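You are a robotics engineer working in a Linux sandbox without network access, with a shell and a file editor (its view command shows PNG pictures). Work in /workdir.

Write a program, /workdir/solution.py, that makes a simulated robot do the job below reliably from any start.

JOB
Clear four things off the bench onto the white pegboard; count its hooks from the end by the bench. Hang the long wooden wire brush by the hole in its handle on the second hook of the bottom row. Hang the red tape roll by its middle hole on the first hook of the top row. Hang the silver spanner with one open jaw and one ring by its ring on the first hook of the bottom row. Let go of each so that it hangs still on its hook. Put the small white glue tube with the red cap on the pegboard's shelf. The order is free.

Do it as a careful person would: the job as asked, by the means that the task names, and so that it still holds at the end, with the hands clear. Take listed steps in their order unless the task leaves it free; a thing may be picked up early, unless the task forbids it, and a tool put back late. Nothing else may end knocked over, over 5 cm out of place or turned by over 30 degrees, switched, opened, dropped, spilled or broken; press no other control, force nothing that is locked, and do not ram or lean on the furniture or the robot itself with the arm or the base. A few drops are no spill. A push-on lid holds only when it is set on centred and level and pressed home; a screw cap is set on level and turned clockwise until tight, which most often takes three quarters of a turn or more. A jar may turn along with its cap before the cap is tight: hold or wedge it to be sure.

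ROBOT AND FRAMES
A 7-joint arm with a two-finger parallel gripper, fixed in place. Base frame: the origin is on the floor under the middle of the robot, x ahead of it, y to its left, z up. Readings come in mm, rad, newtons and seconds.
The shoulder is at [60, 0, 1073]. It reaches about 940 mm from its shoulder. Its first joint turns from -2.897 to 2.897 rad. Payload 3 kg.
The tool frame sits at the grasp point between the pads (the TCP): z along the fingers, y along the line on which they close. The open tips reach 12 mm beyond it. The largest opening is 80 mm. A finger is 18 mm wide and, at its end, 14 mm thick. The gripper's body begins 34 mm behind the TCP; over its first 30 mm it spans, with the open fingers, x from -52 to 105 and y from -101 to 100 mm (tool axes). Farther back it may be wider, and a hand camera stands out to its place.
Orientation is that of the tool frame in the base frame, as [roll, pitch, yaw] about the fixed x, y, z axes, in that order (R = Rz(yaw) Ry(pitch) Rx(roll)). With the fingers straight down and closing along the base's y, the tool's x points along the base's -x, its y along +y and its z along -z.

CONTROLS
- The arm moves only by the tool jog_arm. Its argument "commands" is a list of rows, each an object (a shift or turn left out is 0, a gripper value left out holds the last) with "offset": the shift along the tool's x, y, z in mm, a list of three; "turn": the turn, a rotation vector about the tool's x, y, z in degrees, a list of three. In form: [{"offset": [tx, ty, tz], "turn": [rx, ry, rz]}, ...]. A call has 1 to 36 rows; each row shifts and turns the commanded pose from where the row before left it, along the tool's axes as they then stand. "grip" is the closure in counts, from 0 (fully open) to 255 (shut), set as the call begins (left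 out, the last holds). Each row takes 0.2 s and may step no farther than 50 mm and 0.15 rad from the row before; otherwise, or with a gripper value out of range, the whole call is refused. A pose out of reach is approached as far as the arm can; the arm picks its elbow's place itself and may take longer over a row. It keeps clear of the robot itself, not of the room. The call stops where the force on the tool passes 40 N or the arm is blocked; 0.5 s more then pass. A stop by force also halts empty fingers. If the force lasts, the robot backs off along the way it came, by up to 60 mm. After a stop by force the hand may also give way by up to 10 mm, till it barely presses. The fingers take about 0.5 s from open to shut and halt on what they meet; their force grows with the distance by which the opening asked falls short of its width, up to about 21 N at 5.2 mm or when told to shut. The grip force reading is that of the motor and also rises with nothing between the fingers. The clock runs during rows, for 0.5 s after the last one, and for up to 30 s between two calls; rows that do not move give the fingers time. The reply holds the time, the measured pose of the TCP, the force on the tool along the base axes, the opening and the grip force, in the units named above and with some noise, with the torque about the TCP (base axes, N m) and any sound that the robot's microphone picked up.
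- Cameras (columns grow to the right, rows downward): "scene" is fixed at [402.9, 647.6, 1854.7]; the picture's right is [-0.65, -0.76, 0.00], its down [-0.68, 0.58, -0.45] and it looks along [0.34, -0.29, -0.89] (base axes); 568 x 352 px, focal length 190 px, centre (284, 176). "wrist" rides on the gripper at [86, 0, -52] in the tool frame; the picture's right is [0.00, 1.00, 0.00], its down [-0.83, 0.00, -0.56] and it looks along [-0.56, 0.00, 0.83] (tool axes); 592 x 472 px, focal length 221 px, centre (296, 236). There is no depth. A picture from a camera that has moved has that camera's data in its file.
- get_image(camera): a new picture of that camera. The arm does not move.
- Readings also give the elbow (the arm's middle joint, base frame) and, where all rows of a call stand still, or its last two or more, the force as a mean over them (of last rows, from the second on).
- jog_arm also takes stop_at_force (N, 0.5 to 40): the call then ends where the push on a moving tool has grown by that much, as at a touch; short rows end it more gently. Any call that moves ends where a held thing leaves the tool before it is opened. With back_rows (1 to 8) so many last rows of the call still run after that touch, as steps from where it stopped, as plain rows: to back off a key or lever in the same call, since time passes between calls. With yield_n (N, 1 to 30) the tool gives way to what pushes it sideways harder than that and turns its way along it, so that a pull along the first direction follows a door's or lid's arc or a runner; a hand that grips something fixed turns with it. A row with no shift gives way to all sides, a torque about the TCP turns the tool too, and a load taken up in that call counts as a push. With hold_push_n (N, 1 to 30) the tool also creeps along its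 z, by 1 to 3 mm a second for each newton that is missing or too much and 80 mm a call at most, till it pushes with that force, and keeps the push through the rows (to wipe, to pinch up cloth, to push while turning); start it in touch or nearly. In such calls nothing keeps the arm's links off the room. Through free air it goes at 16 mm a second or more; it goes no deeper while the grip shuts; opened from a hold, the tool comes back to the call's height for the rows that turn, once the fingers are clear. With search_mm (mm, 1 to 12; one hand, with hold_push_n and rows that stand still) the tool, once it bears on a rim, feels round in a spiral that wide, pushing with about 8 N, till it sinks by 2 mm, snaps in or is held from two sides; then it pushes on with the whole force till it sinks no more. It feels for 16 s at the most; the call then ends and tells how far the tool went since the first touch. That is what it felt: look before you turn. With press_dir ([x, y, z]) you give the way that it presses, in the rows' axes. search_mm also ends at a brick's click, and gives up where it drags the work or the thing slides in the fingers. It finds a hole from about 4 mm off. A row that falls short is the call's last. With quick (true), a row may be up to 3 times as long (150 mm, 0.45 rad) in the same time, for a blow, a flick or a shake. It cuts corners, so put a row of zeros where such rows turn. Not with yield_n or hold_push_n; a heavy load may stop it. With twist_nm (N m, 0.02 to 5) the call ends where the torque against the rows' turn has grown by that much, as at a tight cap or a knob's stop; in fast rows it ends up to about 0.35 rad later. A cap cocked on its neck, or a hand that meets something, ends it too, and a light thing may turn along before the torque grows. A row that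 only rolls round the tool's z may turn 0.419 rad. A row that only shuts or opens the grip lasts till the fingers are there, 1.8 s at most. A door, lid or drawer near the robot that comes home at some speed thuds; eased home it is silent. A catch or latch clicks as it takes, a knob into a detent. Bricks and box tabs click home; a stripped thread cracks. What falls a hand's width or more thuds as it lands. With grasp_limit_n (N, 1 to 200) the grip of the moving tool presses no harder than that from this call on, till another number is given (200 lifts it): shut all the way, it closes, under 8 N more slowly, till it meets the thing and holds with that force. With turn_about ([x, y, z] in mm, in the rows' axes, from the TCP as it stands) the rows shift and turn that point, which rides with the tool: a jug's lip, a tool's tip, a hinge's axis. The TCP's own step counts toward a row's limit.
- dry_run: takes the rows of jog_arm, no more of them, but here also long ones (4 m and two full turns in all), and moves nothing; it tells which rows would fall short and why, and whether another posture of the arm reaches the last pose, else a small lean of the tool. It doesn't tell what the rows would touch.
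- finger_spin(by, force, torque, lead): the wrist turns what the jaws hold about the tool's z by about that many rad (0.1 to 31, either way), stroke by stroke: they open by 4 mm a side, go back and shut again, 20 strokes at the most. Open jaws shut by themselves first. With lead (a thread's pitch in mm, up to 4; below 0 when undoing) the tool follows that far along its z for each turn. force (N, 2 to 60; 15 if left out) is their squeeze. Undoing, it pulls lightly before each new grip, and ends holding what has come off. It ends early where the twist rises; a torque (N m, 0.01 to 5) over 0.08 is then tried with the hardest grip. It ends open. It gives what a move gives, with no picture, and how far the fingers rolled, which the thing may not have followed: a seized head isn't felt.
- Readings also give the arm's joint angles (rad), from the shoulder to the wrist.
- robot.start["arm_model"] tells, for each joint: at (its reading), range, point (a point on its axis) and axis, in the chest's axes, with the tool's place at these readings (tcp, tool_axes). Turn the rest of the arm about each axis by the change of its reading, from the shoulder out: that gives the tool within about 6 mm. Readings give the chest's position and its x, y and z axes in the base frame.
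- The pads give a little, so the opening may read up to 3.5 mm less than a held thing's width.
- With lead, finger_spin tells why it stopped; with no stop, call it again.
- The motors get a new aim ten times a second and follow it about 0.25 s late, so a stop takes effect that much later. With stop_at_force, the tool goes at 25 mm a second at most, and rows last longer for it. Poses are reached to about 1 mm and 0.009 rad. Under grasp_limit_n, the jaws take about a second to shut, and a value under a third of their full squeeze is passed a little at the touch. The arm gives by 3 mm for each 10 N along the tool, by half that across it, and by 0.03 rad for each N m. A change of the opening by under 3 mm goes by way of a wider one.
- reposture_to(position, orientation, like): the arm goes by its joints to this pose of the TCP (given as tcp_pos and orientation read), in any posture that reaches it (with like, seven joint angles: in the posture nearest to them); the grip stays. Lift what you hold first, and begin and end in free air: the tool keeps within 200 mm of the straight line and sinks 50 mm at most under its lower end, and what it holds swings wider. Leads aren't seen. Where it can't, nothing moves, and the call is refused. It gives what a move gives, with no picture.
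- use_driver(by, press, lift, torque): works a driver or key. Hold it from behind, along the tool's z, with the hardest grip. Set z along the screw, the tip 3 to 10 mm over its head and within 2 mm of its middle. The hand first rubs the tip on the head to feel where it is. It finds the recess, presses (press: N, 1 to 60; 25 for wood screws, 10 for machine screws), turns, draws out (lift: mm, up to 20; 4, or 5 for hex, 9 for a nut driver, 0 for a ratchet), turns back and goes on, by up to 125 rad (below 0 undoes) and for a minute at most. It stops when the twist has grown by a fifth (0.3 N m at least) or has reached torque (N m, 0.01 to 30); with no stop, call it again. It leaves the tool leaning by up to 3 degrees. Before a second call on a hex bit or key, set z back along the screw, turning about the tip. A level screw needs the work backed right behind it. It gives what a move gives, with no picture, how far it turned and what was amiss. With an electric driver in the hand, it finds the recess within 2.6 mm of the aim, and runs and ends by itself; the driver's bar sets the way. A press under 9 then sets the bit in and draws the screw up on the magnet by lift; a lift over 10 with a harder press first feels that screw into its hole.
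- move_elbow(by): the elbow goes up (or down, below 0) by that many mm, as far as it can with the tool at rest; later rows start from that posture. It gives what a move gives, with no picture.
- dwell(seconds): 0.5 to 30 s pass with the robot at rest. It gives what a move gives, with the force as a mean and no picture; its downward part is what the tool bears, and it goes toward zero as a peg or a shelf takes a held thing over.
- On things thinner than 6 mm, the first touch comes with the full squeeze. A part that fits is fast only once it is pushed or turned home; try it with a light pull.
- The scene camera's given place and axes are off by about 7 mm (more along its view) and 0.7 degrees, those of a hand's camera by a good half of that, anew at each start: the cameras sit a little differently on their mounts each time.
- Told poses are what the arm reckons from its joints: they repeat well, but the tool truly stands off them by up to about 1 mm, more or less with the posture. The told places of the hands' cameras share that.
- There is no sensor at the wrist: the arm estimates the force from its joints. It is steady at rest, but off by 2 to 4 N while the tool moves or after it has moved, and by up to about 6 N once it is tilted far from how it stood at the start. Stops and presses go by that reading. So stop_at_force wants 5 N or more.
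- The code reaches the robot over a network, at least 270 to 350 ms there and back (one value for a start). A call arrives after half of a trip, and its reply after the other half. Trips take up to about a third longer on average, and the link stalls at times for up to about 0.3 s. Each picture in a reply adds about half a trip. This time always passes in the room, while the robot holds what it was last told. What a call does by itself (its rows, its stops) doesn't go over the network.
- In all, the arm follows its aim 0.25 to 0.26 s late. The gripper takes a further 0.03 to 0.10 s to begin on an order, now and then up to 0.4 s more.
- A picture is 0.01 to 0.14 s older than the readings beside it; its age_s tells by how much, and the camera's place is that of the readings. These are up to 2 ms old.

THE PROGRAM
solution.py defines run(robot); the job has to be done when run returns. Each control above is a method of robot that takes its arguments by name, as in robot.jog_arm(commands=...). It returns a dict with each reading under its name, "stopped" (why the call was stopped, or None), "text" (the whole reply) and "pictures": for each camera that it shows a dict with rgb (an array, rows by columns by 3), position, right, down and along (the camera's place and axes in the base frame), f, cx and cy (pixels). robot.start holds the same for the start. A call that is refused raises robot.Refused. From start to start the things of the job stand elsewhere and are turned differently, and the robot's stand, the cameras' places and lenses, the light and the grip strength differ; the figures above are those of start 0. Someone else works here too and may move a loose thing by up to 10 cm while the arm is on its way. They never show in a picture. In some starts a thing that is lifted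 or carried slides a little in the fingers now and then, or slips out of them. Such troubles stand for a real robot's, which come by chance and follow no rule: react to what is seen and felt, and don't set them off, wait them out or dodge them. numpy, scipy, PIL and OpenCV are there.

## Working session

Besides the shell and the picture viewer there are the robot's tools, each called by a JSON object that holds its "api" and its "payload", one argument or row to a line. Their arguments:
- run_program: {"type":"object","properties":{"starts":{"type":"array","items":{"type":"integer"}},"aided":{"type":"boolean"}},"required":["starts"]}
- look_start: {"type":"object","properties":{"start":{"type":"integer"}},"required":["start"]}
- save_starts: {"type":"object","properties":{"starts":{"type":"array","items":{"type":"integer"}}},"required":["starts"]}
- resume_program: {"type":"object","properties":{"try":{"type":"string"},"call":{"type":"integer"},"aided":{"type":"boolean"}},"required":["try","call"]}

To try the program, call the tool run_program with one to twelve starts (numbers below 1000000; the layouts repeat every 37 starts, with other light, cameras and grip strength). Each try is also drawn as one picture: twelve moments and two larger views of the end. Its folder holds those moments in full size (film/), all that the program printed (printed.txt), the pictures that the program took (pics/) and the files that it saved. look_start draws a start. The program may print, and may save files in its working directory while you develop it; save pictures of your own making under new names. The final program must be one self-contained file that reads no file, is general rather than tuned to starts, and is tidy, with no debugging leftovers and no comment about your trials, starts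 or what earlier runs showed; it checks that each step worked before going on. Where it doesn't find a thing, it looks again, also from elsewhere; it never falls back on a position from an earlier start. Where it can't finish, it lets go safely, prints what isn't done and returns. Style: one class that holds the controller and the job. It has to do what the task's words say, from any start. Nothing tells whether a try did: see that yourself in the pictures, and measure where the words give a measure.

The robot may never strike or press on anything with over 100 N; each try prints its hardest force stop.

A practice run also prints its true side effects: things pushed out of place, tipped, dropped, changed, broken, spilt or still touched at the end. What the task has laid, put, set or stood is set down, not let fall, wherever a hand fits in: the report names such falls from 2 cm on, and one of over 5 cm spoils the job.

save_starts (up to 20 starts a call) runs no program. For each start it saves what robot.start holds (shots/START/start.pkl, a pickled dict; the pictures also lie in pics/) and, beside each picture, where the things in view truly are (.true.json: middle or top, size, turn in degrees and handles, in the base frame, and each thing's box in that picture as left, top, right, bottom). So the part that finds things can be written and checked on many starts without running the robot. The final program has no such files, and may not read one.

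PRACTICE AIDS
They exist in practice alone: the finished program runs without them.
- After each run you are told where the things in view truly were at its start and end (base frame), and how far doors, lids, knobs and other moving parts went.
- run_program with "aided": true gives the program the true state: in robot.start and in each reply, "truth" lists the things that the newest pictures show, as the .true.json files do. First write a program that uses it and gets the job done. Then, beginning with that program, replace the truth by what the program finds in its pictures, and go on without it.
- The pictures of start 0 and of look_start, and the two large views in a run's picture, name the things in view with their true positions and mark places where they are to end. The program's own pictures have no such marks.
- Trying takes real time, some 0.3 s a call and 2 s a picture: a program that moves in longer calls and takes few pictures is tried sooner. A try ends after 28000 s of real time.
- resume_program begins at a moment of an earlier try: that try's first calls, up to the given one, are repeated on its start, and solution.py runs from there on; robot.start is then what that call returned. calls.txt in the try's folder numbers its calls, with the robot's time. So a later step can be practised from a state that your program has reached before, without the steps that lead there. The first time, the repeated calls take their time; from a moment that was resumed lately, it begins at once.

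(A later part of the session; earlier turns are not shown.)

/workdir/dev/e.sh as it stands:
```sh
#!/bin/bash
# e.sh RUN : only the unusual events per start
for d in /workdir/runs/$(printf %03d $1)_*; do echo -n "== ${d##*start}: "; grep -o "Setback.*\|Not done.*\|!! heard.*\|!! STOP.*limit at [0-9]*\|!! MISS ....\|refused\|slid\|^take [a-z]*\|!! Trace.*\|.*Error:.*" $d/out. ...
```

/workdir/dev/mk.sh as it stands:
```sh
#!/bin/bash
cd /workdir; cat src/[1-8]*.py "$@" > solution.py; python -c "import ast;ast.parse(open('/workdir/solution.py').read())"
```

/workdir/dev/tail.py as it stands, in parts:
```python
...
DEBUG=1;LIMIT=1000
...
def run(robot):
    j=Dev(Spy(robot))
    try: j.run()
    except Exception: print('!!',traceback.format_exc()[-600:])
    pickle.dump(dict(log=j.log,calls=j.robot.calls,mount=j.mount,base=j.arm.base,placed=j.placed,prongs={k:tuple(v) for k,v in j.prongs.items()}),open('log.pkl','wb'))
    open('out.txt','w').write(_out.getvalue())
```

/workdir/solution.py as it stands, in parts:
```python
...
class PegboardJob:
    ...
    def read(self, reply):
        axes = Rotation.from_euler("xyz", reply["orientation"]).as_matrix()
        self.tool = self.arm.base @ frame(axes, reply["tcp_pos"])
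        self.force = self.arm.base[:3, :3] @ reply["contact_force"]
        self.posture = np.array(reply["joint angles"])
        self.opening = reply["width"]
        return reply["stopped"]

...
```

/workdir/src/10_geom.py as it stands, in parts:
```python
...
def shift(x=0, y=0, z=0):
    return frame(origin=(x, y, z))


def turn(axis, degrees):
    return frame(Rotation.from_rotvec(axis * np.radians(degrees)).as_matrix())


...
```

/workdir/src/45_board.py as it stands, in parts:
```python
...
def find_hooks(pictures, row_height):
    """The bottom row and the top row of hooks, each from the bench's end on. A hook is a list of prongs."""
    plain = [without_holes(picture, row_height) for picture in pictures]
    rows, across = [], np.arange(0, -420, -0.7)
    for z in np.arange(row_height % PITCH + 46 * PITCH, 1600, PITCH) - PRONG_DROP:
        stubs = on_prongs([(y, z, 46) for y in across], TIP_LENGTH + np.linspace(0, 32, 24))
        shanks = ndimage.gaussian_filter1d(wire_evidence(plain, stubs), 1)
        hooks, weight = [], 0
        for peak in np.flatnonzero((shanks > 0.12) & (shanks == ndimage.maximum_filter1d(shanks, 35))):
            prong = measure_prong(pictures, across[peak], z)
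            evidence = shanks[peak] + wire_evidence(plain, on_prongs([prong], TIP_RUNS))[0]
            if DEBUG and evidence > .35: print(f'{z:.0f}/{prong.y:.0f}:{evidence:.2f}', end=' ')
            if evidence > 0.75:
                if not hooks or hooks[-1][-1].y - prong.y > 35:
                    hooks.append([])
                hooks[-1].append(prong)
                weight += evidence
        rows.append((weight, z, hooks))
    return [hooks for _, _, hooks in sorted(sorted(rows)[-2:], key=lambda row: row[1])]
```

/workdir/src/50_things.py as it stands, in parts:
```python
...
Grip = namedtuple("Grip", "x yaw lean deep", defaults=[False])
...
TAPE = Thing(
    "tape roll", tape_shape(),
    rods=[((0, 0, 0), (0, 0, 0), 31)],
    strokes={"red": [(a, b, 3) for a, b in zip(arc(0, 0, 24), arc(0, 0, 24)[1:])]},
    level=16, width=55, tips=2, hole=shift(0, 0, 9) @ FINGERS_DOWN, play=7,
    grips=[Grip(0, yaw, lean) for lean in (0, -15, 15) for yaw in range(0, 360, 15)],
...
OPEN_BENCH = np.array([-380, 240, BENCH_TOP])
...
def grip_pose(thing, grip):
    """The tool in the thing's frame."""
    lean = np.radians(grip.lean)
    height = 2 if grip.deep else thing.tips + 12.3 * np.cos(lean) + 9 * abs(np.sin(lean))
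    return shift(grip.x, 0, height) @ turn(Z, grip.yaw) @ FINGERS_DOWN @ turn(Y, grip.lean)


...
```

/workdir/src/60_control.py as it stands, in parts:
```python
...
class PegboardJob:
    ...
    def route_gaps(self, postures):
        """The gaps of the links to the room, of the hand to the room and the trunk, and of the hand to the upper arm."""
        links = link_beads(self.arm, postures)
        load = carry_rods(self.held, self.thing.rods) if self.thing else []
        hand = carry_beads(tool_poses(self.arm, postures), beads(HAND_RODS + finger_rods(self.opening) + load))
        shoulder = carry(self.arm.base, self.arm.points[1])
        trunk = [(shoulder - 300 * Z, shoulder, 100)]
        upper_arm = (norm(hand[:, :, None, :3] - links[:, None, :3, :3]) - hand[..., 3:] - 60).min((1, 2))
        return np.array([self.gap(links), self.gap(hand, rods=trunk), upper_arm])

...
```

```bash
cd /workdir && cat src/70_job.py
```

```text
    # ------------------------------------------------------------ planning

    def missed_at(self, pose):
        return any(distance(pose, miss) < 8 for miss in self.misses)

    def grip_posture(self, thing, place, grip):
        """The posture from which the hand can go down to a grip on a thing that lies at a place, or None."""
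        pose, opening = place @ grip_pose(thing, grip), thing.width + SPARE
        if grip.deep and clearance(carry_beads([pose], beads(finger_rods(opening))), [BENCH])[0] < 1:
            return None
        if self.missed_at(pose) or self.hand_gap(thing, opening, pose @ HOVER, pose) < 4:
            return None
        return self.posture_for(pose @ HOVER, pose)

    def open_ways(self, thing, held, eases=(0.5, 0.25, 0.05)):
        """The ways to the board that are open to a thing held like that, each with the posture to begin it in."""
        for ease, way in product(eases, ways_to_board(thing, self.prongs.get(thing.name))):
            poses = way @ inverse(held)
            if self.hand_gap(thing, thing.width + SPARE, *poses) > 2:
                lowered = shift(z=-thing.play) @ poses[-1]
                posture = self.posture_for(*poses, lowered, lowered @ shift(z=-25), least_ease=ease)
                if posture is not None:
                    yield way, posture

    def final_grip(self, thing, place):
        """A grip in which a thing can be taken from a place and brought to the board, and its posture; or None."""
        def crampedness(grip):
            return max(0, 15 - self.hand_gap(thing, thing.width + SPARE, place @ grip_pose(thing, grip))) // 6

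        for ease, grip in product((0.25, 0.1), sorted(thing.grips, key=crampedness)):
            posture = self.grip_posture(thing, place, grip)
            if posture is not None and any(self.open_ways(thing, held_pose(thing, grip), [ease])):
                return grip, posture
        return None

    def plan_fetch(self, thing):
        return self.final_grip(thing, self.lying[thing.name])

    def free_places(self, thing, near):
        """The places where a thing would lie wholly on the bench and clear of the others."""
        return (place for place in open_places(near) if self.thing_gaps(thing, [place])[0] > 25
                and carry(place, beads(thing.rods)[:, :3])[:, 1].min() > BENCH[0][1])

    def better_places(self, thing, near):
        """The places from which a thing could be brought to the board."""
        if thing is SPANNER:
            return (place for place in EDGE_PLACES
                    if self.thing_gaps(thing, [place])[0] > 25 and self.final_grip(thing, place))
        return (place for place in self.free_places(thing, near)
                if all(self.final_grip(thing, place @ turn(Z, slack)) for slack in (-12, 12)))

    def plan_slide(self, thing):
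        """For a thing that can't be taken as it lies: a grip, its posture and a path to a better place; or None."""
        place = self.lying[thing.name]
        goals = list(islice(self.better_places(thing, place), 4))
        grips = (grip for grip in sliding_grips(thing) if self.grip_posture(thing, place, grip) is not None)
        for grip in islice(grips, 12):
            for goal, unturned in product(goals, (0, 0.5, 1)):
                inside = shift(y=max(0, 190 - goal[1, 3])) @ goal
                legs = [shift(*unturned * (inside - place)[:3, 3]) @ place, inside, goal]
                path = [place, *subdivide(place, legs, 10, 0.08)]
                gaps, poses = self.thing_gaps(thing, path), path @ grip_pose(thing, grip)
                if gaps.min() > min(4, gaps[0] - 1) and self.hand_gap(thing, thing.width, *poses) > 3:
                    posture = self.posture_for(poses[0] @ HOVER, *poses[::2], poses[-1] @ HOVER)
                    if posture is not None:
                        return grip, posture, path
        return None

    def pulls(self, thing):
        """The straight pulls that would bring a thing nearer to the open middle of the bench, past the others."""
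        place = self.lying[thing.name]
        for length, aside in product((100, 50), (0, -35, 35, -70, 70)):
            pull = carry(turn(Z, heading(OPEN_BENCH - place[:3, 3]) + aside), length * X)
            gaps = self.thing_gaps(thing, [place, *subdivide(place, [shift(*pull) @ place], 15, 1)])
            if gaps.min() > min(4, gaps[0] - 1) and place[1, 3] + pull[1] > min(place[1, 3] - 1, 200):
                yield pull

    def plan_drag(self, thing):
        """For a thing that no grip suits: the tool with a fingertip on it, an opening, a posture and a pull; or None."""
        place = self.lying[thing.name]
        presses = [(self.hand_gap(thing, opening, pose), point, pose, opening)
                   for point in carry(place, thing.tops) for pose, opening in pressing_poses(point)
                   if not self.missed_at(pose)]
        presses.sort(key=lambda press: -min(press[0], 12))
        for pull, (gap, point, pose, opening) in product(self.pulls(thing), presses):
            tips_over = thing is TAPE and (point - place[:3, 3]) @ unit(pull) > 10
            poses = pose @ HOVER, pose, shift(*pull) @ pose, shift(*pull) @ pose @ HOVER
            if gap > 1 and not tips_over and self.hand_gap(thing, opening, *poses) > 1:
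                posture = self.posture_for(*poses)
                if posture is not None:
                    return inverse(place) @ shift(z=4) @ pose, opening, posture, pull
        return None

    # ------------------------------------------------------------ on the bench

    def check_place(self, thing):
        """Sees that a thing still lies about where it did, and gives its pose."""
        place, picture = self.lying[thing.name], self.look()
        guesses = [place @ shift(x) for x in (0, -5, 5)]
        seen, share = best_fit(picture, thing.outline, guesses, ABOUT_FLAT)
        if DEBUG: print("still", thing.name[:4], round(share, 2), between(place, seen)[:3], end=" ")
        if share < 0.5:
            seen, share = best_fit(picture, thing.outline, guesses, PROPPED_UP)
        if share < 0.5:
            seen = spot(thing, [picture])
        if seen is None or norm((seen - place)[:3, 3]) > 15:
            raise Setback(f"the {thing.name} is not where it was")
        seen = shift(*seen[:2, 3], BENCH_TOP) @ turn(Z, heading((place if thing is TAPE else seen)[:3, 0]))
        if norm(between(place, seen)[3:]) > 0.2:
            raise Setback(f"the {thing.name} lies otherwise than it did")
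        self.lying[thing.name] = seen
        return seen

    def reach_down(self, thing, tool, opening, posture):
        """Lowers the tool to a pose in a thing's frame, with a look before each leg."""
        self.tries[thing.name] += 1
        self.misses.append(self.lying[thing.name] @ tool)
        self.set_opening(opening)
        if DEBUG: print("\ntake", thing.name, self.lying[thing.name][:2, 3], between(FINGERS_DOWN, tool), end=" ")
        self.travel(self.lying[thing.name] @ tool @ HOVER, posture)
        self.move(self.check_place(thing) @ tool @ shift(z=-thing.level - 22), step=15)
        pose = self.check_place(thing) @ tool
        if self.hand_gap(thing, opening, self.tool, pose) < 0:
            raise Setback(f"there is no room to reach the {thing.name}")
        self.jog(*(pose @ shift(z=z) for z in (-4, -2.5, -1, 0)), step=4, stop_at_force=9)
        if DEBUG: print("\ndown", between(pose, self.tool)[:3], self.force, end=" ")
        if self.tool[2, 3] > pose[2, 3] + 3:
            raise Setback(f"the fingers met something on their way down to the {thing.name}")

    def take(self, thing, grip, posture):
        """Shuts the fingers on a thing."""
        self.reach_down(thing, grip_pose(thing, grip), thing.width + SPARE, posture)
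        self.set_opening(0)
        if DEBUG: print("shut", self.opening, self.force)
        if not thing.width / 2 < self.opening < thing.width + SPARE / 2:
            self.set_opening(thing.width + SPARE)
            raise Setback(f"the fingers missed the {thing.name}")
        del self.lying[thing.name]
        self.thing, self.held, self.misses = thing, held_pose(thing, grip), []

    def lift(self):
        """Raises the held thing; one at the bench's edge is drawn in over the bench on its way up."""
        inwards = shift(y=max(BENCH[0][1] + 100 - (self.tool @ self.held)[1, 3], 0))
        slant = [self.tool @ shift(z=-15), inwards @ self.tool @ HOVER]
        clear = (self.thing_gaps(self.thing, subdivide(slant[0], slant, 10, 1) @ self.held).min() > 3
                 and self.hand_gap(self.thing, self.opening, *slant) > 3)
        self.jog(*(slant if clear else [self.tool @ HOVER]), step=12)
        self.check_grip()

    def let_go(self):
        self.set_opening(self.opening + SPARE)
        self.thing = None

    def set_down(self, pose):
        self.jog(shift(z=0.5) @ pose, step=2, stop_at_force=7)
        self.let_go()
        self.move(self.tool @ HOVER, step=15)

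    def slide(self, thing, grip, posture, path):
        self.take(thing, grip, posture)
        self.move(*shift(z=4) @ path @ grip_pose(thing, grip))
        if DEBUG: print("slid", self.opening)
        self.set_down(path[-1] @ grip_pose(thing, grip))

    def drag(self, thing, tool, opening, posture, pull):
        self.reach_down(thing, tool, opening, posture)
        self.jog(shift(z=-10) @ self.tool, step=1, stop_at_force=6)
        self.jog(shift(*pull) @ self.tool, step=5, hold_push_n=7, press_dir=(-self.tool[2, :3]).tolist())
        self.move(self.tool @ HOVER, step=15)

    def lay_tape_flat(self, pictures):
        """Tips the tape roll over if the pictures show it standing on its rim. Tells whether it did."""
        place = spot(STANDING_TAPE, pictures)
        if place is None:
            return False
        inwards = 0 if (OPEN_BENCH - place[:3, 3]) @ place[:3, 0] > 0 else 180
        for yaw, lean in product((0, 180, 90, -90), (0, -25)):
            start, end = (place @ turn(Z, inwards) @ shift(z=44) @ grip_pose(TAPE, Grip(x, yaw, lean)) for x in (-40, 15))
            poses = start @ HOVER, start, end, end @ HOVER
            posture = self.posture_for(*poses)
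            if posture is not None and self.hand_gap(TAPE, 0, *poses) > 3:
                self.set_opening(0)
                self.travel(poses[0], posture)
                self.move(*poses[1:], step=8)
                return True
        return False

    def put_back(self):
        """Lays what the fingers hold on a free part of the bench."""
        for place in islice(self.free_places(self.thing, shift(*OPEN_BENCH)), 100):
            pose = place @ inverse(self.held)
            posture = self.posture_for(pose @ HOVER, pose)
            if posture is not None and self.hand_gap(self.thing, self.opening + SPARE, pose @ HOVER, pose) > 2:
                self.travel(pose @ HOVER, posture)
                self.set_down(pose)
                return
        raise Setback(f"there is no room to lay the {self.thing.name} down")

    # ------------------------------------------------------------ at the board

    def check_hold(self):
        """Sees how the thing sits in the fingers now."""
        self.check_grip()
        if self.thing is TUBE:      # the fingers hide all of it but its end
            return
        picture = self.look()._replace(pose=self.mount)
        held, share = best_fit(picture, self.thing.outline, [self.held], GRIPPED)
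        if share < 0.58:
            held, share = best_fit(picture, self.thing.outline, SLIPS @ self.held, GRIPPED)
        if DEBUG: print("hold", between(self.held, held), round(share, 2), self.force, joint_slack(self.arm, self.posture[None]), end=" ")
        if share < 0.48:
            raise Setback(f"the {self.thing.name} sits badly in the fingers")
        self.held = held

    def hole_offset(self, place):
        """How far the held thing's hole is from where it would be at a place."""
        return (self.tool @ self.held @ self.thing.hole - place @ self.thing.hole)[:3, 3]

    def follow(self, way, trail):
        """Leads the held thing along a way and lowers it. Tells whether it bears there; notes its steps in trail."""
        thing = self.thing
        for place, step, allowed in [(way[1], 12, np.inf)] + [(place, 4, 7) for place in way[1:]]:
            trail.append(self.tool)
            if self.hand_gap(thing, self.opening, self.tool, place @ inverse(self.held)) < -2:
                return False
            self.jog(place @ inverse(self.held), step=step, angle=step / 100)
            self.check_hold()
            if DEBUG: print("lag", self.hole_offset(place))
            if norm(self.hole_offset(place)) > allowed:
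                return False
        trail.append(self.tool)
        down = -Z if thing is TUBE or thing is TAPE else -way[-1][:3, 0]
        self.jog(shift(*(thing.play + 7) * down) @ self.tool, step=1, stop_at_force=6)
        self.check_hold()
        if DEBUG: print("sunk", thing.name, self.hole_offset(way[-1]) @ down - thing.play)
        return abs(self.hole_offset(way[-1]) @ down - thing.play) < 4.5

    def approach(self, thing):
        """Carries the held thing to the beginning of a way to its place, and gives that way."""
        for way, posture in islice(self.open_ways(thing, self.held), 4):
            with suppress(NoWay):
                self.travel(way[0] @ inverse(self.held), posture)
                self.check_hold()
                return way
        raise Setback(f"the arm found no way to the board with the {thing.name}")

    def deliver(self, thing):
        """Brings the held thing to its place on the board and lets go once it bears there."""
        for nudge in SHELF_NUDGES if thing is TUBE else HOOK_NUDGES:
            way, trail = self.approach(thing), []
            try:
                if self.follow(shift(*nudge) @ way, trail):
                    self.let_go()
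                    return
            finally:
                if self.holding():
                    self.jog(*reversed(trail), step=4, angle=0.04)
                else:
                    self.jog(self.tool @ shift(z=-65), step=10)
        raise Setback(f"the {thing.name} would not go onto its place")

    def shows_on_board(self, thing, place):
        """Whether a new picture shows a thing at its place on the board."""
        picture = self.look()
        if thing is TUBE:
            shelf = np.stack(np.meshgrid(np.arange(-95, 0), place[1, 3] + np.arange(-80, 80), SHELF_TOP + 12), -1)
            shade = np.log(sample(picture.rgb, project(picture, shelf[:, :, 0])) + 10)
            if DEBUG: print("red", (shade[..., 0] - shade[..., 1] > 0.7).sum())
            return (shade[..., 0] - shade[..., 1] > 0.7).sum() > 60
        seen, share = best_fit(picture, thing.outline, [place], HANGING)
        if DEBUG: print("shows", thing.name, round(share, 2), between(place, seen))
        return share > 0.55

    def confirm(self, thing):
        """Sees that a thing stays where it was let go; looks from more places if it doesn't show."""
        best_way = ways_to_board(thing, self.prongs.get(thing.name))[0]
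        place = self.placed[thing.name] = shift(z=-thing.play) @ best_way[-1]
        if self.shows_on_board(thing, place):
            return
        for offset, up in (((-190, 0, 150), Z), ((-190, 90, 110), -Z), ((-200, -70, 130), Z)):
            with suppress(Setback):
                self.travel(looking(place[:3, 3] + offset, place[:3, 3], up) @ inverse(self.mount))
                if self.shows_on_board(thing, place):
                    return
        del self.placed[thing.name]
        raise Setback(f"the {thing.name} did not stay on the board")

    # ------------------------------------------------------------ the job

    def left_over(self):
        return [thing for thing in THINGS.values() if thing.name not in self.placed]

    def fetch(self, thing, grip, posture):
        self.take(thing, grip, posture)
        self.lift()
        self.deliver(thing)
        self.confirm(thing)

    def stand_back(self):
        """Takes the hand away from the board, lets all come to rest and sees that it is still in place."""
        self.set_opening(0)
        self.travel(OVERVIEW)
        self.read(self.robot.dwell(seconds=5))
        for name in list(self.placed):
            self.confirm(THINGS[name])

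    def next_step(self):
        """Clears one thing away, or else moves one to where it can be taken. Tells whether there was one."""
        pictures = self.survey(self.left_over())
        if pictures and TAPE.name not in {*self.lying, *self.placed} and self.lay_tape_flat(pictures):
            return True
        things = sorted((THINGS[name] for name in self.lying), key=lambda thing: self.tries[thing.name] // 3)
        moves = [(self.plan_fetch, self.fetch), (self.plan_slide, self.slide), (self.plan_drag, self.drag)]
        for self.leeway, (plan_move, move), thing in product((0, 8, 16), moves, things):
            if plan := plan_move(thing):
                move(thing, *plan)
                return True
        for thing in self.left_over():      # what is gone from the bench may have been left on the board
            if self.tries[thing.name] and thing.name not in self.lying:
                with suppress(Setback):
                    self.confirm(thing)
        return False

    def recover(self):
        """Gets the hand off the bench and empty."""
        self.read(self.robot.dwell(seconds=1))
        if self.tool[2, 3] < BENCH_TOP + 70:
            self.jog(self.tool @ HOVER, step=15)
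        if self.holding():
            self.put_back()
        self.thing = None

    def clear_bench(self):
        idle = 0
        for _ in range(40):
            try:
                self.recover()
                if self.left_over() and idle < 2:
                    idle = 0 if self.next_step() else idle + 1
                else:
                    self.stand_back()
                    return
            except Setback as setback:
                print(f"Setback: {setback}")
        self.recover()

    def run(self):
        try:
            self.measure_board()
            self.clear_bench()
        except Setback as setback:
            print(f"Gave up: {setback}")
        for thing in self.left_over():
            print(f"Not done: the {thing.name} is not on the pegboard.")
```

```bash
cd /workdir && sed -i 's/if evidence > 0.75:/if evidence > 0.85:/' src/45_board.py && awk 'length > 120 {print FILENAME": "FNR": "length}' src/* ; cat > dev/final.sh <<'EOF'
#!/bin/bash
cd /workdir; cat src/[1-8]*.py | grep -v DEBUG > solution.py
printf '\n\ndef run(robot):\n    PegboardJob(robot).run()\n' >> solution.py
python -c "import ast;ast.parse(open('/workdir/solution.py').read())"
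awk 'length > 120 {print FNR": "length}' solution.py
python -m pyflakes solution.py 2>/dev/null
EOF
chmod +x dev/final.sh; dev/mk.sh dev/tail.py; tail -5 solution.py; ls runs | tail -3
```

```text
src/60_control.py: 118: 121
src/60_control.py: 228: 121
src/70_job.py: 80: 121
src/70_job.py: 179: 122
src/70_job.py: 211: 138
    j=Dev(Spy(robot))
    try: j.run()
    except Exception: print('!!',traceback.format_exc()[-600:])
    pickle.dump(dict(log=j.log,calls=j.robot.calls,mount=j.mount,base=j.arm.base,placed=j.placed,prongs={k:tuple(v) for k,v in j.prongs.items()}),open('log.pkl','wb'))
    open('out.txt','w').write(_out.getvalue())
030_start24
030_start5
030_start9
```

```bash
cd /workdir && python - <<'EOF'
import re
def sub(f,a,b):
    s=open(f).read(); assert s.count(a)==1,(f,a); open(f,'w').write(s.replace(a,b))
sub('src/60_control.py','"""The gaps of the links to the room, of the hand to the room and the trunk, and of the hand to the upper arm."""','"""The gaps of the links to the room, of the hand to room and trunk, and of the hand to the upper arm."""')
sub('src/70_job.py','"""For a thing that no grip suits: the tool with a fingertip on it, an opening, a posture and a pull; or None."""','"""For a thing that no grip suits: a pose with a fingertip on it, an opening, a posture, a pull; or None."""')
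sub('src/70_job.py','''        inwards = 0 if (OPEN_BENCH - place[:3, 3]) @ place[:3, 0] > 0 else 180
''','''        top = place @ shift(z=44) @ turn(Z, 0 if (OPEN_BENCH - place[:3, 3]) @ place[:3, 0] > 0 else 180)
''')
sub('src/70_job.py','start, end = (place @ turn(Z, inwards) @ shift(z=44) @ grip_pose(TAPE, Grip(x, yaw, lean)) for x in (-40, 15))','start, end = (top @ grip_pose(TAPE, Grip(x, yaw, lean)) for x in (-40, 15))')
EOF
awk 'length > 120 {print FILENAME": "FNR": "length}' src/*; dev/mk.sh dev/tail.py
```

```text
src/60_control.py: 228: 121
src/70_job.py: 211: 138
```

{"api": "run_program", "payload": {
  "starts": [100,101,102,103,104,105,106,107,108,109,110,111],
  "aided": true
}}

```text
start 100: the program ran to its end; ended at 608 s after 365 calls; force stops 0; side effects: none; picture: runs/031_start100/film.png
truly, at the start (base frame, mm): wire brush middle [33.0, 428.0, 840.0], turned 28.0 degrees; bottom second pegboard hook top [509.0, -86.0, 1303.0], turned -90.0 degrees; insulating tape roll middle [388.0, 644.0, 829.0], turned -3.0 degrees; top left pegboard hook top [503.0, 168.0, 1507.0], turned -90.0 degrees; spanner middle [460.0, 528.0, 824.0], turned -80.0 degrees; bottom left pegboard hook top [526.0, 168.0, 1302.0], turned -90.0 degrees; glue tube middle [239.0, 388.0, 826.0], turned 160.0 degrees; pegboard shelf top [510.0, -200.0, 1108.0], turned -90.0 degrees
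truly, at the end (base frame, mm): wire brush middle [461.0, -89.0, 1181.0], turned -174.0 degrees; bottom second pegboard hook top [509.0, -86.0, 1303.0], turned -90.0 degrees; insulating tape roll middle [495.0, 168.0, 1489.0], turned 91.0 degrees; top left pegboard hook top [503.0, 168.0, 1507.0], turned -90.0 degrees; spanner middle [522.0, 156.0, 1220.0], turned -162.0 degrees; bottom left pegboard hook top [526.0, 168.0, 1302.0], turned -90.0 degrees; glue tube middle [508.0, -226.0, 1114.0], turned 0.0 degrees; pegboard shelf top [510.0, -200.0, 1108.0], turned -90.0 degrees
truly, parts that move: magnifier lens turns from 0 (shut) to 55 (open) degrees: 0 at the start, 0 to 0 on the way, 0 at the end

start 101: the program ran to its end; ended at 503 s after 315 calls; force stops 0; side effects: none; picture: runs/031_start101/film.png
truly, at the start (base frame, mm): wire brush middle [442.0, 284.0, 840.0], turned -110.0 degrees; bottom second pegboard hook top [476.0, -597.0, 1303.0], turned -135.0 degrees; insulating tape roll middle [808.0, 70.0, 829.0], turned 160.0 degrees; top left pegboard hook top [651.0, -413.0, 1507.0], turned -135.0 degrees; spanner middle [808.0, -144.0, 824.0], turned 10.0 degrees; bottom left pegboard hook top [668.0, -430.0, 1302.0], turned -135.0 degrees; glue tube middle [648.0, 177.0, 826.0], turned 49.0 degrees
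truly, at the end (base frame, mm): wire brush middle [442.0, -563.0, 1181.0], turned 134.0 degrees; bottom second pegboard hook top [476.0, -597.0, 1303.0], turned -135.0 degrees; insulating tape roll middle [646.0, -408.0, 1489.0], turned -127.0 degrees; top left pegboard hook top [651.0, -413.0, 1507.0], turned -135.0 degrees; spanner middle [673.0, -420.0, 1220.0], turned 152.0 degrees; bottom left pegboard hook top [668.0, -430.0, 1302.0], turned -135.0 degrees; glue tube middle [373.0, -692.0, 1114.0], turned 135.0 degrees; pegboard shelf top [396.0, -679.0, 1108.0], turned -135.0 degrees
truly, parts that move: magnifier lens turns from 0 (shut) to 55 (open) degrees: 0 at the start, 0 to 0 on the way, 0 at the end

start 102: the program ran to its end; ended at 217 s after 141 calls; force stops 0; side effects: none; picture: runs/031_start102/film.png
truly, at the start (base frame, mm): wire brush middle [177.0, 434.0, 840.0], turned 2.0 degrees; bottom second pegboard hook top [709.0, -136.0, 1303.0], turned -90.0 degrees; insulating tape roll middle [520.0, 547.0, 829.0], turned 65.0 degrees; top left pegboard hook top [703.0, 118.0, 1507.0], turned -90.0 degrees; spanner middle [673.0, 547.0, 824.0], turned 73.0 degrees; bottom left pegboard hook top [726.0, 118.0, 1302.0], turned -90.0 degrees; glue tube middle [134.0, 519.0, 826.0], turned 18.0 degrees; pegboard shelf top [710.0, -250.0, 1108.0], turned -90.0 degrees
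truly, at the end (base frame, mm): wire brush middle [177.0, 434.0, 840.0], turned 2.0 degrees; bottom second pegboard hook top [709.0, -136.0, 1303.0], turned -90.0 degrees; insulating tape roll middle [520.0, 547.0, 829.0], turned 65.0 degrees; top left pegboard hook top [703.0, 118.0, 1507.0], turned -90.0 degrees; spanner middle [673.0, 547.0, 824.0], turned 73.0 degrees; bottom left pegboard hook top [726.0, 118.0, 1302.0], turned -90.0 degrees; glue tube middle [134.0, 519.0, 826.0], turned 18.0 degrees; pegboard shelf top [710.0, -250.0, 1108.0], turned -90.0 degrees

start 103: the program ran to its end; ended at 730 s after 422 calls; force stops 0; side effects: none; picture: runs/031_start103/film.png
truly, at the start (base frame, mm): wire brush middle [148.0, 578.0, 840.0], turned -105.0 degrees; bottom second pegboard hook top [709.0, -86.0, 1303.0], turned -90.0 degrees; insulating tape roll middle [557.0, 628.0, 829.0], turned 87.0 degrees; top left pegboard hook top [703.0, 168.0, 1507.0], turned -90.0 degrees; spanner middle [687.0, 501.0, 824.0], turned 125.0 degrees; bottom left pegboard hook top [726.0, 168.0, 1302.0], turned -90.0 degrees; glue tube middle [377.0, 497.0, 826.0], turned 28.0 degrees; pegboard shelf top [710.0, -200.0, 1108.0], turned -90.0 degrees
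truly, at the end (base frame, mm): wire brush middle [661.0, -86.0, 1181.0], turned 180.0 degrees; bottom second pegboard hook top [709.0, -86.0, 1303.0], turned -90.0 degrees; insulating tape roll middle [696.0, 168.0, 1489.0], turned 90.0 degrees; top left pegboard hook top [703.0, 168.0, 1507.0], turned -90.0 degrees; spanner middle [722.0, 178.0, 1220.0], turned -160.0 degrees; bottom left pegboard hook top [726.0, 168.0, 1302.0], turned -90.0 degrees; glue tube middle [701.0, -225.0, 1114.0], turned 0.0 degrees; pegboard shelf top [710.0, -200.0, 1108.0], turned -90.0 degrees
truly, parts that move: magnifier lens turns from 0 (shut) to 55 (open) degrees: 0 at the start, 0 to 0 on the way, 0 at the end

start 104: the program ran to its end; ended at 473 s after 302 calls; force stops 0; side effects: none; picture: runs/031_start104/film.png
truly, at the start (base frame, mm): wire brush middle [212.0, 596.0, 840.0], turned 156.0 degrees; bottom second pegboard hook top [559.0, 64.0, 1303.0], turned -90.0 degrees; insulating tape roll middle [156.0, 777.0, 829.0], turned -179.0 degrees; top left pegboard hook top [553.0, 318.0, 1507.0], turned -90.0 degrees; spanner middle [510.0, 611.0, 824.0], turned 143.0 degrees; bottom left pegboard hook top [576.0, 318.0, 1302.0], turned -90.0 degrees; glue tube middle [-11.0, 732.0, 826.0], turned -174.0 degrees; pegboard shelf top [560.0, -50.0, 1108.0], turned -90.0 degrees
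truly, at the end (base frame, mm): wire brush middle [511.0, 71.0, 1181.0], turned 170.0 degrees; bottom second pegboard hook top [559.0, 64.0, 1303.0], turned -90.0 degrees; insulating tape roll middle [545.0, 318.0, 1489.0], turned -178.0 degrees; top left pegboard hook top [553.0, 318.0, 1507.0], turned -90.0 degrees; spanner middle [570.0, 329.0, 1220.0], turned -170.0 degrees; bottom left pegboard hook top [576.0, 318.0, 1302.0], turned -90.0 degrees; glue tube middle [556.0, -75.0, 1114.0], turned -180.0 degrees; pegboard shelf top [560.0, -50.0, 1108.0], turned -90.0 degrees
truly, parts that move: magnifier lens turns from 0 (shut) to 55 (open) degrees: 0 at the start, 0 to 0 on the way, 0 at the end

start 105: the program ran to its end; ended at 518 s after 317 calls; force stops 0; side effects: none; picture: runs/031_start105/film.png
truly, at the start (base frame, mm): wire brush middle [508.0, 313.0, 840.0], turned -67.0 degrees; bottom second pegboard hook top [441.0, -562.0, 1303.0], turned -135.0 degrees; insulating tape roll middle [779.0, 93.0, 829.0], turned -16.0 degrees; top left pegboard hook top [616.0, -378.0, 1507.0], turned -135.0 degrees; spanner middle [890.0, -97.0, 824.0], turned -162.0 degrees; bottom left pegboard hook top [632.0, -394.0, 1302.0], turned -135.0 degrees; glue tube middle [713.0, 119.0, 826.0], turned 45.0 degrees; pegboard shelf top [361.0, -644.0, 1108.0], turned -135.0 degrees
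truly, at the end (base frame, mm): wire brush middle [405.0, -529.0, 1181.0], turned 137.0 degrees; bottom second pegboard hook top [441.0, -562.0, 1303.0], turned -135.0 degrees; insulating tape roll middle [611.0, -372.0, 1489.0], turned 50.0 degrees; top left pegboard hook top [616.0, -378.0, 1507.0], turned -135.0 degrees; spanner middle [637.0, -385.0, 1220.0], turned 149.0 degrees; bottom left pegboard hook top [632.0, -394.0, 1302.0], turned -135.0 degrees; glue tube middle [341.0, -660.0, 1114.0], turned -44.0 degrees; pegboard shelf top [361.0, -644.0, 1108.0], turned -135.0 degrees
truly, parts that move: magnifier lens turns from 0 (shut) to 55 (open) degrees: 0 at the start, 0 to 0 on the way, 0 at the end

start 106: the program ran to its end; ended at 543 s after 339 calls; force stops 0; side effects: none; picture: runs/031_start106/film.png
truly, at the start (base frame, mm): wire brush middle [443.0, 264.0, 840.0], turned -100.0 degrees; bottom second pegboard hook top [406.0, -597.0, 1303.0], turned -135.0 degrees; insulating tape roll middle [610.0, 187.0, 829.0], turned 5.0 degrees; top left pegboard hook top [580.0, -413.0, 1507.0], turned -135.0 degrees; spanner middle [776.0, -115.0, 824.0], turned -8.0 degrees; bottom left pegboard hook top [597.0, -430.0, 1302.0], turned -135.0 degrees; glue tube middle [407.0, 75.0, 826.0], turned 162.0 degrees; pegboard shelf top [326.0, -679.0, 1108.0], turned -135.0 degrees; magnifier lens middle [989.0, -1.0, 1149.0], turned to 0.0 degrees (shut 0.0, open 55.0)
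truly, at the end (base frame, mm): wire brush middle [371.0, -564.0, 1181.0], turned 135.0 degrees; bottom second pegboard hook top [406.0, -597.0, 1303.0], turned -135.0 degrees; insulating tape roll middle [576.0, -409.0, 1489.0], turned 35.0 degrees; top left pegboard hook top [580.0, -413.0, 1507.0], turned -135.0 degrees; spanner middle [602.0, -421.0, 1220.0], turned 156.0 degrees; bottom left pegboard hook top [597.0, -430.0, 1302.0], turned -135.0 degrees; glue tube middle [306.0, -696.0, 1114.0], turned 135.0 degrees; pegboard shelf top [326.0, -679.0, 1108.0], turned -135.0 degrees
truly, parts that move: magnifier lens turns from 0 (shut) to 55 (open) degrees: 0 at the start, 0 to 0 on the way, 0 at the end; stripper handle turns from 0 (shut) to 22 (open) degrees: -0 at the start, -0 to -0 on the way, -0 at the end

start 107: the program ran to its end; ended at 480 s after 306 calls; force stops 0; side effects: none; picture: runs/031_start107/film.png
truly, at the start (base frame, mm): wire brush middle [349.0, 592.0, 840.0], turned 104.0 degrees; bottom second pegboard hook top [709.0, -86.0, 1303.0], turned -90.0 degrees; insulating tape roll middle [523.0, 591.0, 829.0], turned -44.0 degrees; top left pegboard hook top [703.0, 168.0, 1507.0], turned -90.0 degrees; spanner middle [685.0, 585.0, 824.0], turned 31.0 degrees; bottom left pegboard hook top [726.0, 168.0, 1302.0], turned -90.0 degrees; glue tube middle [118.0, 576.0, 826.0], turned -52.0 degrees; pegboard shelf top [710.0, -200.0, 1108.0], turned -90.0 degrees
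truly, at the end (base frame, mm): wire brush middle [661.0, -86.0, 1181.0], turned 180.0 degrees; bottom second pegboard hook top [709.0, -86.0, 1303.0], turned -90.0 degrees; insulating tape roll middle [695.0, 168.0, 1489.0], turned 90.0 degrees; top left pegboard hook top [703.0, 168.0, 1507.0], turned -90.0 degrees; spanner middle [722.0, 178.0, 1220.0], turned -165.0 degrees; bottom left pegboard hook top [726.0, 168.0, 1302.0], turned -90.0 degrees; glue tube middle [707.0, -226.0, 1114.0], turned 180.0 degrees; pegboard shelf top [710.0, -200.0, 1108.0], turned -90.0 degrees
truly, parts that move: magnifier lens turns from 0 (shut) to 55 (open) degrees: 0 at the start, 0 to 0 on the way, 0 at the end

start 108: the program ran to its end; ended at 481 s after 306 calls; force stops 0; side effects: none; picture: runs/031_start108/film.png
truly, at the start (base frame, mm): wire brush middle [564.0, 377.0, 840.0], turned -19.0 degrees; bottom second pegboard hook top [441.0, -491.0, 1303.0], turned -135.0 degrees; insulating tape roll middle [788.0, 177.0, 829.0], turned -110.0 degrees; top left pegboard hook top [616.0, -307.0, 1507.0], turned -135.0 degrees; spanner middle [872.0, -49.0, 824.0], turned 5.0 degrees; bottom left pegboard hook top [632.0, -324.0, 1302.0], turned -135.0 degrees; glue tube middle [552.0, 189.0, 826.0], turned -149.0 degrees; pegboard shelf top [361.0, -573.0, 1108.0], turned -135.0 degrees
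truly, at the end (base frame, mm): wire brush middle [406.0, -458.0, 1181.0], turned 135.0 degrees; bottom second pegboard hook top [441.0, -491.0, 1303.0], turned -135.0 degrees; insulating tape roll middle [611.0, -302.0, 1489.0], turned 42.0 degrees; top left pegboard hook top [616.0, -307.0, 1507.0], turned -135.0 degrees; spanner middle [636.0, -313.0, 1220.0], turned 151.0 degrees; bottom left pegboard hook top [632.0, -324.0, 1302.0], turned -135.0 degrees; glue tube middle [341.0, -589.0, 1114.0], turned 135.0 degrees; pegboard shelf top [361.0, -573.0, 1108.0], turned -135.0 degrees
truly, parts that move: magnifier lens turns from 0 (shut) to 55 (open) degrees: 0 at the start, 0 to 0 on the way, 0 at the end

start 109: the program ran to its end; ended at 498 s after 318 calls; force stops 0; side effects: none; picture: runs/031_start109/film.png
truly, at the start (base frame, mm): wire brush middle [214.0, 619.0, 840.0], turned -12.0 degrees; bottom second pegboard hook top [759.0, -86.0, 1303.0], turned -90.0 degrees; insulating tape roll middle [395.0, 623.0, 829.0], turned -167.0 degrees; top left pegboard hook top [753.0, 168.0, 1507.0], turned -90.0 degrees; spanner middle [549.0, 623.0, 824.0], turned 7.0 degrees; bottom left pegboard hook top [776.0, 168.0, 1302.0], turned -90.0 degrees; glue tube middle [437.0, 390.0, 826.0], turned -2.0 degrees; pegboard shelf top [760.0, -200.0, 1108.0], turned -90.0 degrees
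truly, at the end (base frame, mm): wire brush middle [711.0, -87.0, 1181.0], turned -179.0 degrees; bottom second pegboard hook top [759.0, -86.0, 1303.0], turned -90.0 degrees; insulating tape roll middle [746.0, 168.0, 1489.0], turned 101.0 degrees; top left pegboard hook top [753.0, 168.0, 1507.0], turned -90.0 degrees; spanner middle [771.0, 179.0, 1220.0], turned -166.0 degrees; bottom left pegboard hook top [776.0, 168.0, 1302.0], turned -90.0 degrees; glue tube middle [755.0, -226.0, 1114.0], turned -180.0 degrees; pegboard shelf top [760.0, -200.0, 1108.0], turned -90.0 degrees
truly, parts that move: magnifier lens turns from 0 (shut) to 55 (open) degrees: 0 at the start, 0 to 0 on the way, 0 at the end

start 110: the program ran to its end; ended at 495 s after 305 calls; force stops 0; side effects: none; picture: runs/031_start110/film.png
truly, at the start (base frame, mm): wire brush middle [209.0, 541.0, 840.0], turned 8.0 degrees; bottom second pegboard hook top [659.0, -86.0, 1303.0], turned -90.0 degrees; insulating tape roll middle [510.0, 547.0, 829.0], turned 136.0 degrees; spanner middle [400.0, 386.0, 824.0], turned -177.0 degrees; bottom left pegboard hook top [676.0, 168.0, 1302.0], turned -90.0 degrees; glue tube middle [222.0, 630.0, 826.0], turned 18.0 degrees; pegboard shelf top [660.0, -200.0, 1108.0], turned -90.0 degrees
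truly, at the end (base frame, mm): wire brush middle [611.0, -86.0, 1181.0], turned -178.0 degrees; bottom second pegboard hook top [659.0, -86.0, 1303.0], turned -90.0 degrees; insulating tape roll middle [645.0, 168.0, 1489.0], turned 88.0 degrees; top left pegboard hook top [653.0, 168.0, 1507.0], turned -90.0 degrees; spanner middle [670.0, 178.0, 1220.0], turned -160.0 degrees; bottom left pegboard hook top [676.0, 168.0, 1302.0], turned -90.0 degrees; glue tube middle [658.0, -225.0, 1114.0], turned -180.0 degrees; pegboard shelf top [660.0, -200.0, 1108.0], turned -90.0 degrees
truly, parts that move: magnifier lens turns from 0 (shut) to 55 (open) degrees: 0 at the start, 0 to 0 on the way, 0 at the end

start 111: the program ran to its end; ended at 493 s after 309 calls; force stops 0; side effects: none; picture: runs/031_start111/film.png
truly, at the start (base frame, mm): wire brush middle [77.0, 452.0, 840.0], turned 63.0 degrees; bottom second pegboard hook top [709.0, -136.0, 1303.0], turned -90.0 degrees; insulating tape roll middle [438.0, 548.0, 829.0], turned -101.0 degrees; top left pegboard hook top [703.0, 118.0, 1507.0], turned -90.0 degrees; spanner middle [662.0, 496.0, 824.0], turned -72.0 degrees; bottom left pegboard hook top [726.0, 118.0, 1302.0], turned -90.0 degrees; glue tube middle [220.0, 580.0, 826.0], turned -80.0 degrees; pegboard shelf top [710.0, -250.0, 1108.0], turned -90.0 degrees
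truly, at the end (base frame, mm): wire brush middle [661.0, -137.0, 1181.0], turned -179.0 degrees; bottom second pegboard hook top [709.0, -136.0, 1303.0], turned -90.0 degrees; insulating tape roll middle [694.0, 118.0, 1489.0], turned 89.0 degrees; top left pegboard hook top [703.0, 118.0, 1507.0], turned -90.0 degrees; spanner middle [722.0, 129.0, 1220.0], turned -164.0 degrees; bottom left pegboard hook top [726.0, 118.0, 1302.0], turned -90.0 degrees; glue tube middle [710.0, -276.0, 1114.0], turned -180.0 degrees; pegboard shelf top [710.0, -250.0, 1108.0], turned -90.0 degrees
truly, parts that move: magnifier lens turns from 0 (shut) to 55 (open) degrees: 0 at the start, 0 to 0 on the way, 0 at the end
```

```bash
cd /workdir && cat runs/031_start102/out.txt; echo; dev/e.sh 31; for d in runs/031_*; do echo $d; grep -o "[0-9]\{4\}/-\?[0-9]*:[0-9.]*" $d/out.txt | tr '\n' ' '; echo; done
```

```text
<0@2> <1@5> <2@10> <3@18> <4@26> <5@31> <6@36> <7@41> <8@46> 1310/-330:0.69 1488/-76:0.91 1488/-254:0.49 1513/-76:0.72 1513/-254:0.69 1539/-102:0.59 1539/-317:0.47 board [-753.86 -186.51   -0.44 1584.68] [-4.67 16.43  6.24  0.01 -0.    0.  ] 0.5666670784677876 [ -76.2  1487.73   87.  ]
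<9@52> <10@57> <11@65> <12@73> <13@78> <14@83> <15@88> <16@93> 1285/-330:0.54 1310/-330:0.82 1488/-76:0.71 1488/-254:0.78 1513/-76:0.60 1513/-254:0.69 board [-752.92 -192.71    0.03 1610.08] [-1.37 17.18  6.26  0.01 -0.01  0.  ] 0.6313900740983485 []
<17@99> <18@104> <19@112> <20@120> <21@125> <22@130> <23@135> <24@140> 1285/-330:0.47 1310/-330:0.69 1488/-76:0.74 1488/-254:0.52 1513/-76:0.58 1513/-254:0.53 board [-752.72 -192.59    0.   1635.59] [-1.12 17.13  6.59  0.01 -0.01  0.  ] 0.598336537593223 []
Gave up: the hooks could not be made out
Not done: the glue tube is not on the pegboard.
Not done: the tape roll is not on the pegboard.
Not done: the wire brush is not on the pegboard.
Not done: the spanner is not on the pegboard.

== 100: gl|refused|wi|ta|slid|ta|sp|MOVED|sp|slid|sp|
== 101: gl|ta|wi|sp|slid|sp|
== 102: Not done: the glue tube is not on the pegboard.|Not done: the tape roll is not on the pegboard.|Not done: the wire brush is not on the pegboard.|Not done: the spanner is not on the pegboard.|
== 103: gl|thud|LEFT|gl|ta|MOVED|ta|wi|sp|sp|slid|sp|
== 104: gl|ta|wi|sp|slid|sp|
== 105: gl|ta|wi|sp|slid|sp|
== 106: gl|ta|MOVED|ta|wi|sp|slid|sp|
== 107: gl|ta|wi|sp|slid|sp|
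== 108: gl|ta|wi|sp|slid|sp|
== 109: gl|ta|wi|sp|slid|sp|
== 110: gl|ta|wi|sp|slid|sp|
== 111: gl|ta|wi|sp|slid|sp|
runs/031_start100
1297/-64:0.85 1297/-87:1.29 1297/-330:1.79 1500/-76:1.82 1500/-254:1.83 1526/-39:0.54 
runs/031_start101
1297/-64:1.35 1297/-87:1.35 1297/-330:1.74 1500/-76:1.90 1500/-254:1.82 1526/-102:0.76 
runs/031_start102
1310/-330:0.69 1488/-76:0.91 1488/-254:0.49 1513/-76:0.72 1513/-254:0.69 1539/-102:0.59 1539/-317:0.47 1285/-330:0.54 1310/-330:0.82 1488/-76:0.71 1488/-254:0.78 1513/-76:0.60 1513/-254:0.69 1285/-330:0.47 1310/-330:0.69 1488/-76:0.74 1488/-254:0.52 1513/-76:0.58 1513/-254:0.53 
runs/031_start103
1297/-65:1.48 1297/-87:1.20 1297/-330:1.82 1501/-76:1.91 1501/-254:1.86 
runs/031_start104
1297/-64:1.62 1297/-88:1.09 1297/-330:1.72 1475/-13:0.39 1500/-76:1.87 1500/-254:1.91 1525/-10:0.58 
runs/031_start105
1297/-64:1.37 1297/-87:1.17 1297/-330:1.76 1500/-76:1.92 1500/-254:1.90 1526/-102:0.63 
runs/031_start106
1296/-65:1.31 1296/-87:1.15 1296/-330:1.86 1499/-76:1.94 1499/-254:1.86 
runs/031_start107
1298/-64:1.51 1298/-86:1.14 1298/-330:1.71 1501/-76:1.94 1501/-254:1.85 
runs/031_start108
1296/-65:1.27 1296/-87:1.27 1296/-330:1.83 1500/-76:1.92 1500/-254:1.90 
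runs/031_start109
1297/-65:1.42 1297/-87:1.12 1297/-330:1.74 1500/-76:1.90 1500/-254:1.82 1525/-102:0.62 
runs/031_start110
1297/-66:1.43 1297/-87:1.16 1297/-330:1.86 1500/-76:1.82 1500/-254:1.88 1526/-102:0.77 
runs/031_start111
1297/-64:1.52 1297/-87:1.30 1297/-330:1.85 1500/-76:1.95 1500/-254:1.84 
```

```bash
cd /workdir && cat dev/lib.py; grep -l calibrate dev/*.py; ls runs/031_start102/pics | head -8; cat runs/031_start102/pics/*002*wrist*.json | head -30; ls runs | wc -l; du -sh runs
```

```text
import os;os.environ['OMP_NUM_THREADS']=os.environ['OPENBLAS_NUM_THREADS']='1'
import sys,glob;sys.path.insert(0,'/workdir/dev')
from common import *
_src=''.join(open(f).read() for f in sorted(glob.glob('/workdir/src/[1-8]*.py')));open('/workdir/v/all.py','w').write(_src);exec(compile(_src,'/workdir/v/all.py','exec'))
np.set_printoptions(suppress=True,precision=2,linewidth=190)
def true_base(s):
    R,t=room(s);return shift(-759.6,-194.2,0)@inverse(frame(R,t))
def load(run,s):
    d=f'/workdir/runs/{run:03d}_start{s}';L=pickle.load(open(d+'/log.pkl','rb'))
    fs=sorted(glob.glob(d+'/pics/*wrist.png'),key=lambda f:int(f.split('/')[-1].split('_')[0]));fs=fs[len(fs)-len(L['log']):]
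    class R: pass
    def pic(k):
        j=PegboardJob.__new__(PegboardJob);j.robot=R();o=L['log'][k];j.mount=L['mount'];j.mount_error=np.eye(4);j.arm=Arm(L['base'],0,0,0,0,0);C=o['tool']@L['mount'];j.opening=o['opening'];j.tool=L['base']@o['tool']
        m=dict(f=L.get('f',221),cx=296,cy=236,right=C[:3,0],down=C[:3,1],along=C[:3,2],position=C[:3,3])
        j.robot.get_image=lambda camera:dict(pictures=dict(wrist=dict(rgb=np.array(Image.open(fs[k]).convert('RGB')),**m)))
        return j.look()
    L['pic']=pic;L['n']=len(fs);L['fs']=fs;return L
NAMES=dict(brush=('wire brush',20),spanner=('spanner',4),tape=('insulating tape roll',9),tube=('glue tube',6))
def true_pose(s,n):
    t=truth(s%37)[NAMES[n][0]];return true_base(s)@shift(*t['centre'][:2],820)@turn(Z,t['yaw']+180*(n!='tube'))
def u8(p): return np.clip(p.rgb*(.6+.4*p.free[...,None]),0,255).astype('u1')
TH=dict(brush=BRUSH,spanner=SPANNER,tape=TAPE,tube=TUBE);DEBUG=0
def draw(p,th,pose,sc=3,pad=15):
    px=project(p,carry(pose,th.outline(carry(inverse(pose),p.pose[:3,3]))[0]));k=(px>0).all(1)&(px<(592,472)).all(1)
    if not k.any(): return np.zeros((9,9,3),'u1')
    px=px[k];lo=np.maximum(px.min(0)-pad,0).astype(int);hi=(px.max(0)+pad).astype(int)
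    im=cv2.resize(u8(p)[lo[1]:hi[1],lo[0]:hi[0]],None,fx=sc,fy=sc,interpolation=cv2.INTER_CUBIC)
    for q in px: cv2.circle(im,tuple(((q-lo+.5)*sc).astype(int)),0 if sc<3 else 1,(0,255,0),-1)
    return im
def offline(s):
    class R: pass
    r=R();r.start=start(s);j=PegboardJob(r);B=true_base(s);j.enter_room([B[0,3],B[1,3],heading(B[:3,0])]);j.boxes=FIXED_BOXES
    P=[Prong(-65.1,1297,50.3),Prong(-87.3,1297,50.3),Prong(-330.2,1297,75.6),Prong(-76.2,1500.2,85.5),Prong(-254,1500.2,85.5)]
    j.prongs={SPANNER.name:P[0],BRUSH.name:P[2],TAPE.name:P[3]}
    for p in P:
        a,b,c=on_prongs(p,[0,TIP_LENGTH,TIP_LENGTH+p.length]);j.rods+=[(a,b,2.2),(b,c,2.2)]
    j.lying={TH[n].name:true_pose(s,n) for n in TH}
    return j
000_scene.json
000_scene.png
000_wrist.json
000_wrist.png
003_wrist.json
003_wrist.png
007_wrist.json
007_wrist.png
111
3.9G	runscat: 'runs/031_start102/pics/*002*wrist*.json': No such file or directory
```

```bash
cd /workdir && cat runs/031_start102/pics/003_wrist.json; cat dev/common.py; df -h /workdir | tail -1; ls runs | tr '\n' ' '
```

```text
{"position": [263.5, -5.3, 1460.6], "right": [0.2615, 0.9652, 0.0002], "down": [0.0972, -0.0266, 0.9949], "along": [0.9603, -0.2601, -0.1007], "f": 221.0, "cx": 296.0, "cy": 236.0, "age_s": 0.053}import pickle,json,numpy as np,cv2
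from PIL import Image
def truth(s):
    return {x['name']:x for x in json.load(open(f'/workdir/shots/{s}/pics/000_scene.true.json'))['things']}
def start(s): return pickle.load(open(f'/workdir/shots/{s}/start.pkl','rb'))
def Rz(a):
    c,s=np.cos(a),np.sin(a); return np.array([[c,-s,0],[s,c,0],[0,0,1.]])
def room(s):
    "base = R@room+t ; room = base frame of start 0"
    t=truth(s%37); sh=t['pegboard shelf']; R=Rz(np.radians(sh['yaw']+90))
    return R, np.array(sh['top'])-R@np.array([710,-250,1108.])
def rect(cam,o,eu,ev,ur,vr,s,grid=10):
    c,C,im=cam[:3]
    u=np.arange(ur[0],ur[1],1/s);v=np.arange(vr[0],vr[1],1/s)[::-1]
    P=np.array(o)+u[None,:,None]*np.array(eu)+v[:,None,None]*np.array(ev)
    q=(P-c)@C; m=(q[...,:2]/q[...,2:]*221+[295.5,235.5]).astype('f4')
    out=cv2.remap(im,m[...,0],m[...,1],cv2.INTER_CUBIC)
    if grid:
        o2=out.copy()
        for a in range(int(np.ceil(ur[0]/grid))*grid,int(ur[1]),grid):
            k=int(round((a-u[0])*s));cv2.line(o2,(k,0),(k,9999),(0,255,255));cv2.putText(out,str(a),(k,10),0,.35,(255,255,0));cv2.putText(o2,str(a),(k,10),0,.35,(255,255,0))
        for a in range(int(np.ceil(vr[0]/grid))*grid,int(vr[1]),grid):
            k=int(round((v[0]-a)*s));cv2.line(o2,(0,k),(9999,k),(0,255,255));cv2.putText(out,str(a),(0,k),0,.35,(255,255,0));cv2.putText(o2,str(a),(0,k),0,.35,(255,255,0))
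        out=cv2.addWeighted(out,.7,o2,.3,0)
    return out
def tri(cams,obs):
    A=np.zeros((3,3));b=np.zeros(3);Ls=[]
    for k,px in obs.items():
        c,C=cams[k][:2];d=C@np.r_[(np.array(px)-[295.5,235.5])/221,1];d/=np.linalg.norm(d);M=np.eye(3)-np.outer(d,d);A+=M;b+=M@c;Ls.append((M,c))
    p=np.linalg.solve(A,b);return p.round(1),[round(float(np.linalg.norm(M@(p-c))),1) for M,c in Ls]
def save(rows,n='a'):
    if isinstance(rows,np.ndarray): rows=[[rows]]
    rows=[np.hstack([np.pad(i,((0,max(j.shape[0] for j in r)-i.shape[0]),(0,0),(0,0))) for i in r]) for r in rows];w=max(r.shape[1] for r in rows)
    Image.fromarray(np.vstack([np.pad(r,((0,0),(0,w-r.shape[1]),(0,0))) for r in rows])).save(f'/workdir/v/{n}.png')
def grid(ims,k,n='a'): save([ims[i:i+k] for i in range(0,len(ims),k)],n)
/dev/vda        252G  5.4G   76G   7% /
002_start1 004_start0 005_start0 006_start0 007_start0 008_start0 009_start0 010_start24 011_start26 012_start0 012_start24 012_start26 013_start0 014_start0 015_start0 016_start0 017_start1 017_start26 018_start0 018_start12 018_start2 018_start26 018_start27 018_start6 019_start0 019_start24 019_start26 019_start5 020_start10 020_start23 020_start26 020_start27 020_start7 020_start8 021_start10 021_start23 021_start26 021_start3 021_start4 021_start5 021_start8 021_start9 022_start9 023_start3 024_start11 024_start13 024_start14 024_start15 024_start16 024_start2 024_start29 024_start30 024_start31 024_start63 025_start4 026_start17 026_start18 026_start19 026_start20 026_start21 026_start22 026_start25 026_start28 026_start31 026_start32 026_start33 026_start34 027_start33 027_start35 027_start36 027_start38 027_start43 027_start44 027_start49 027_start57 027_start61 027_start64 027_start65 027_start68 028_start20 028_start21 028_start29 028_start31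 028_start33 028_start35 028_start36 028_start5 029_start20 029_start21 029_start29 029_start31 029_start33 029_start35 029_start36 029_start5 030_start21 030_start24 030_start5 030_start9 031_start100 031_start101 031_start102 031_start103 031_start104 031_start105 031_start106 031_start107 031_start108 031_start109 031_start110 031_start111 
```

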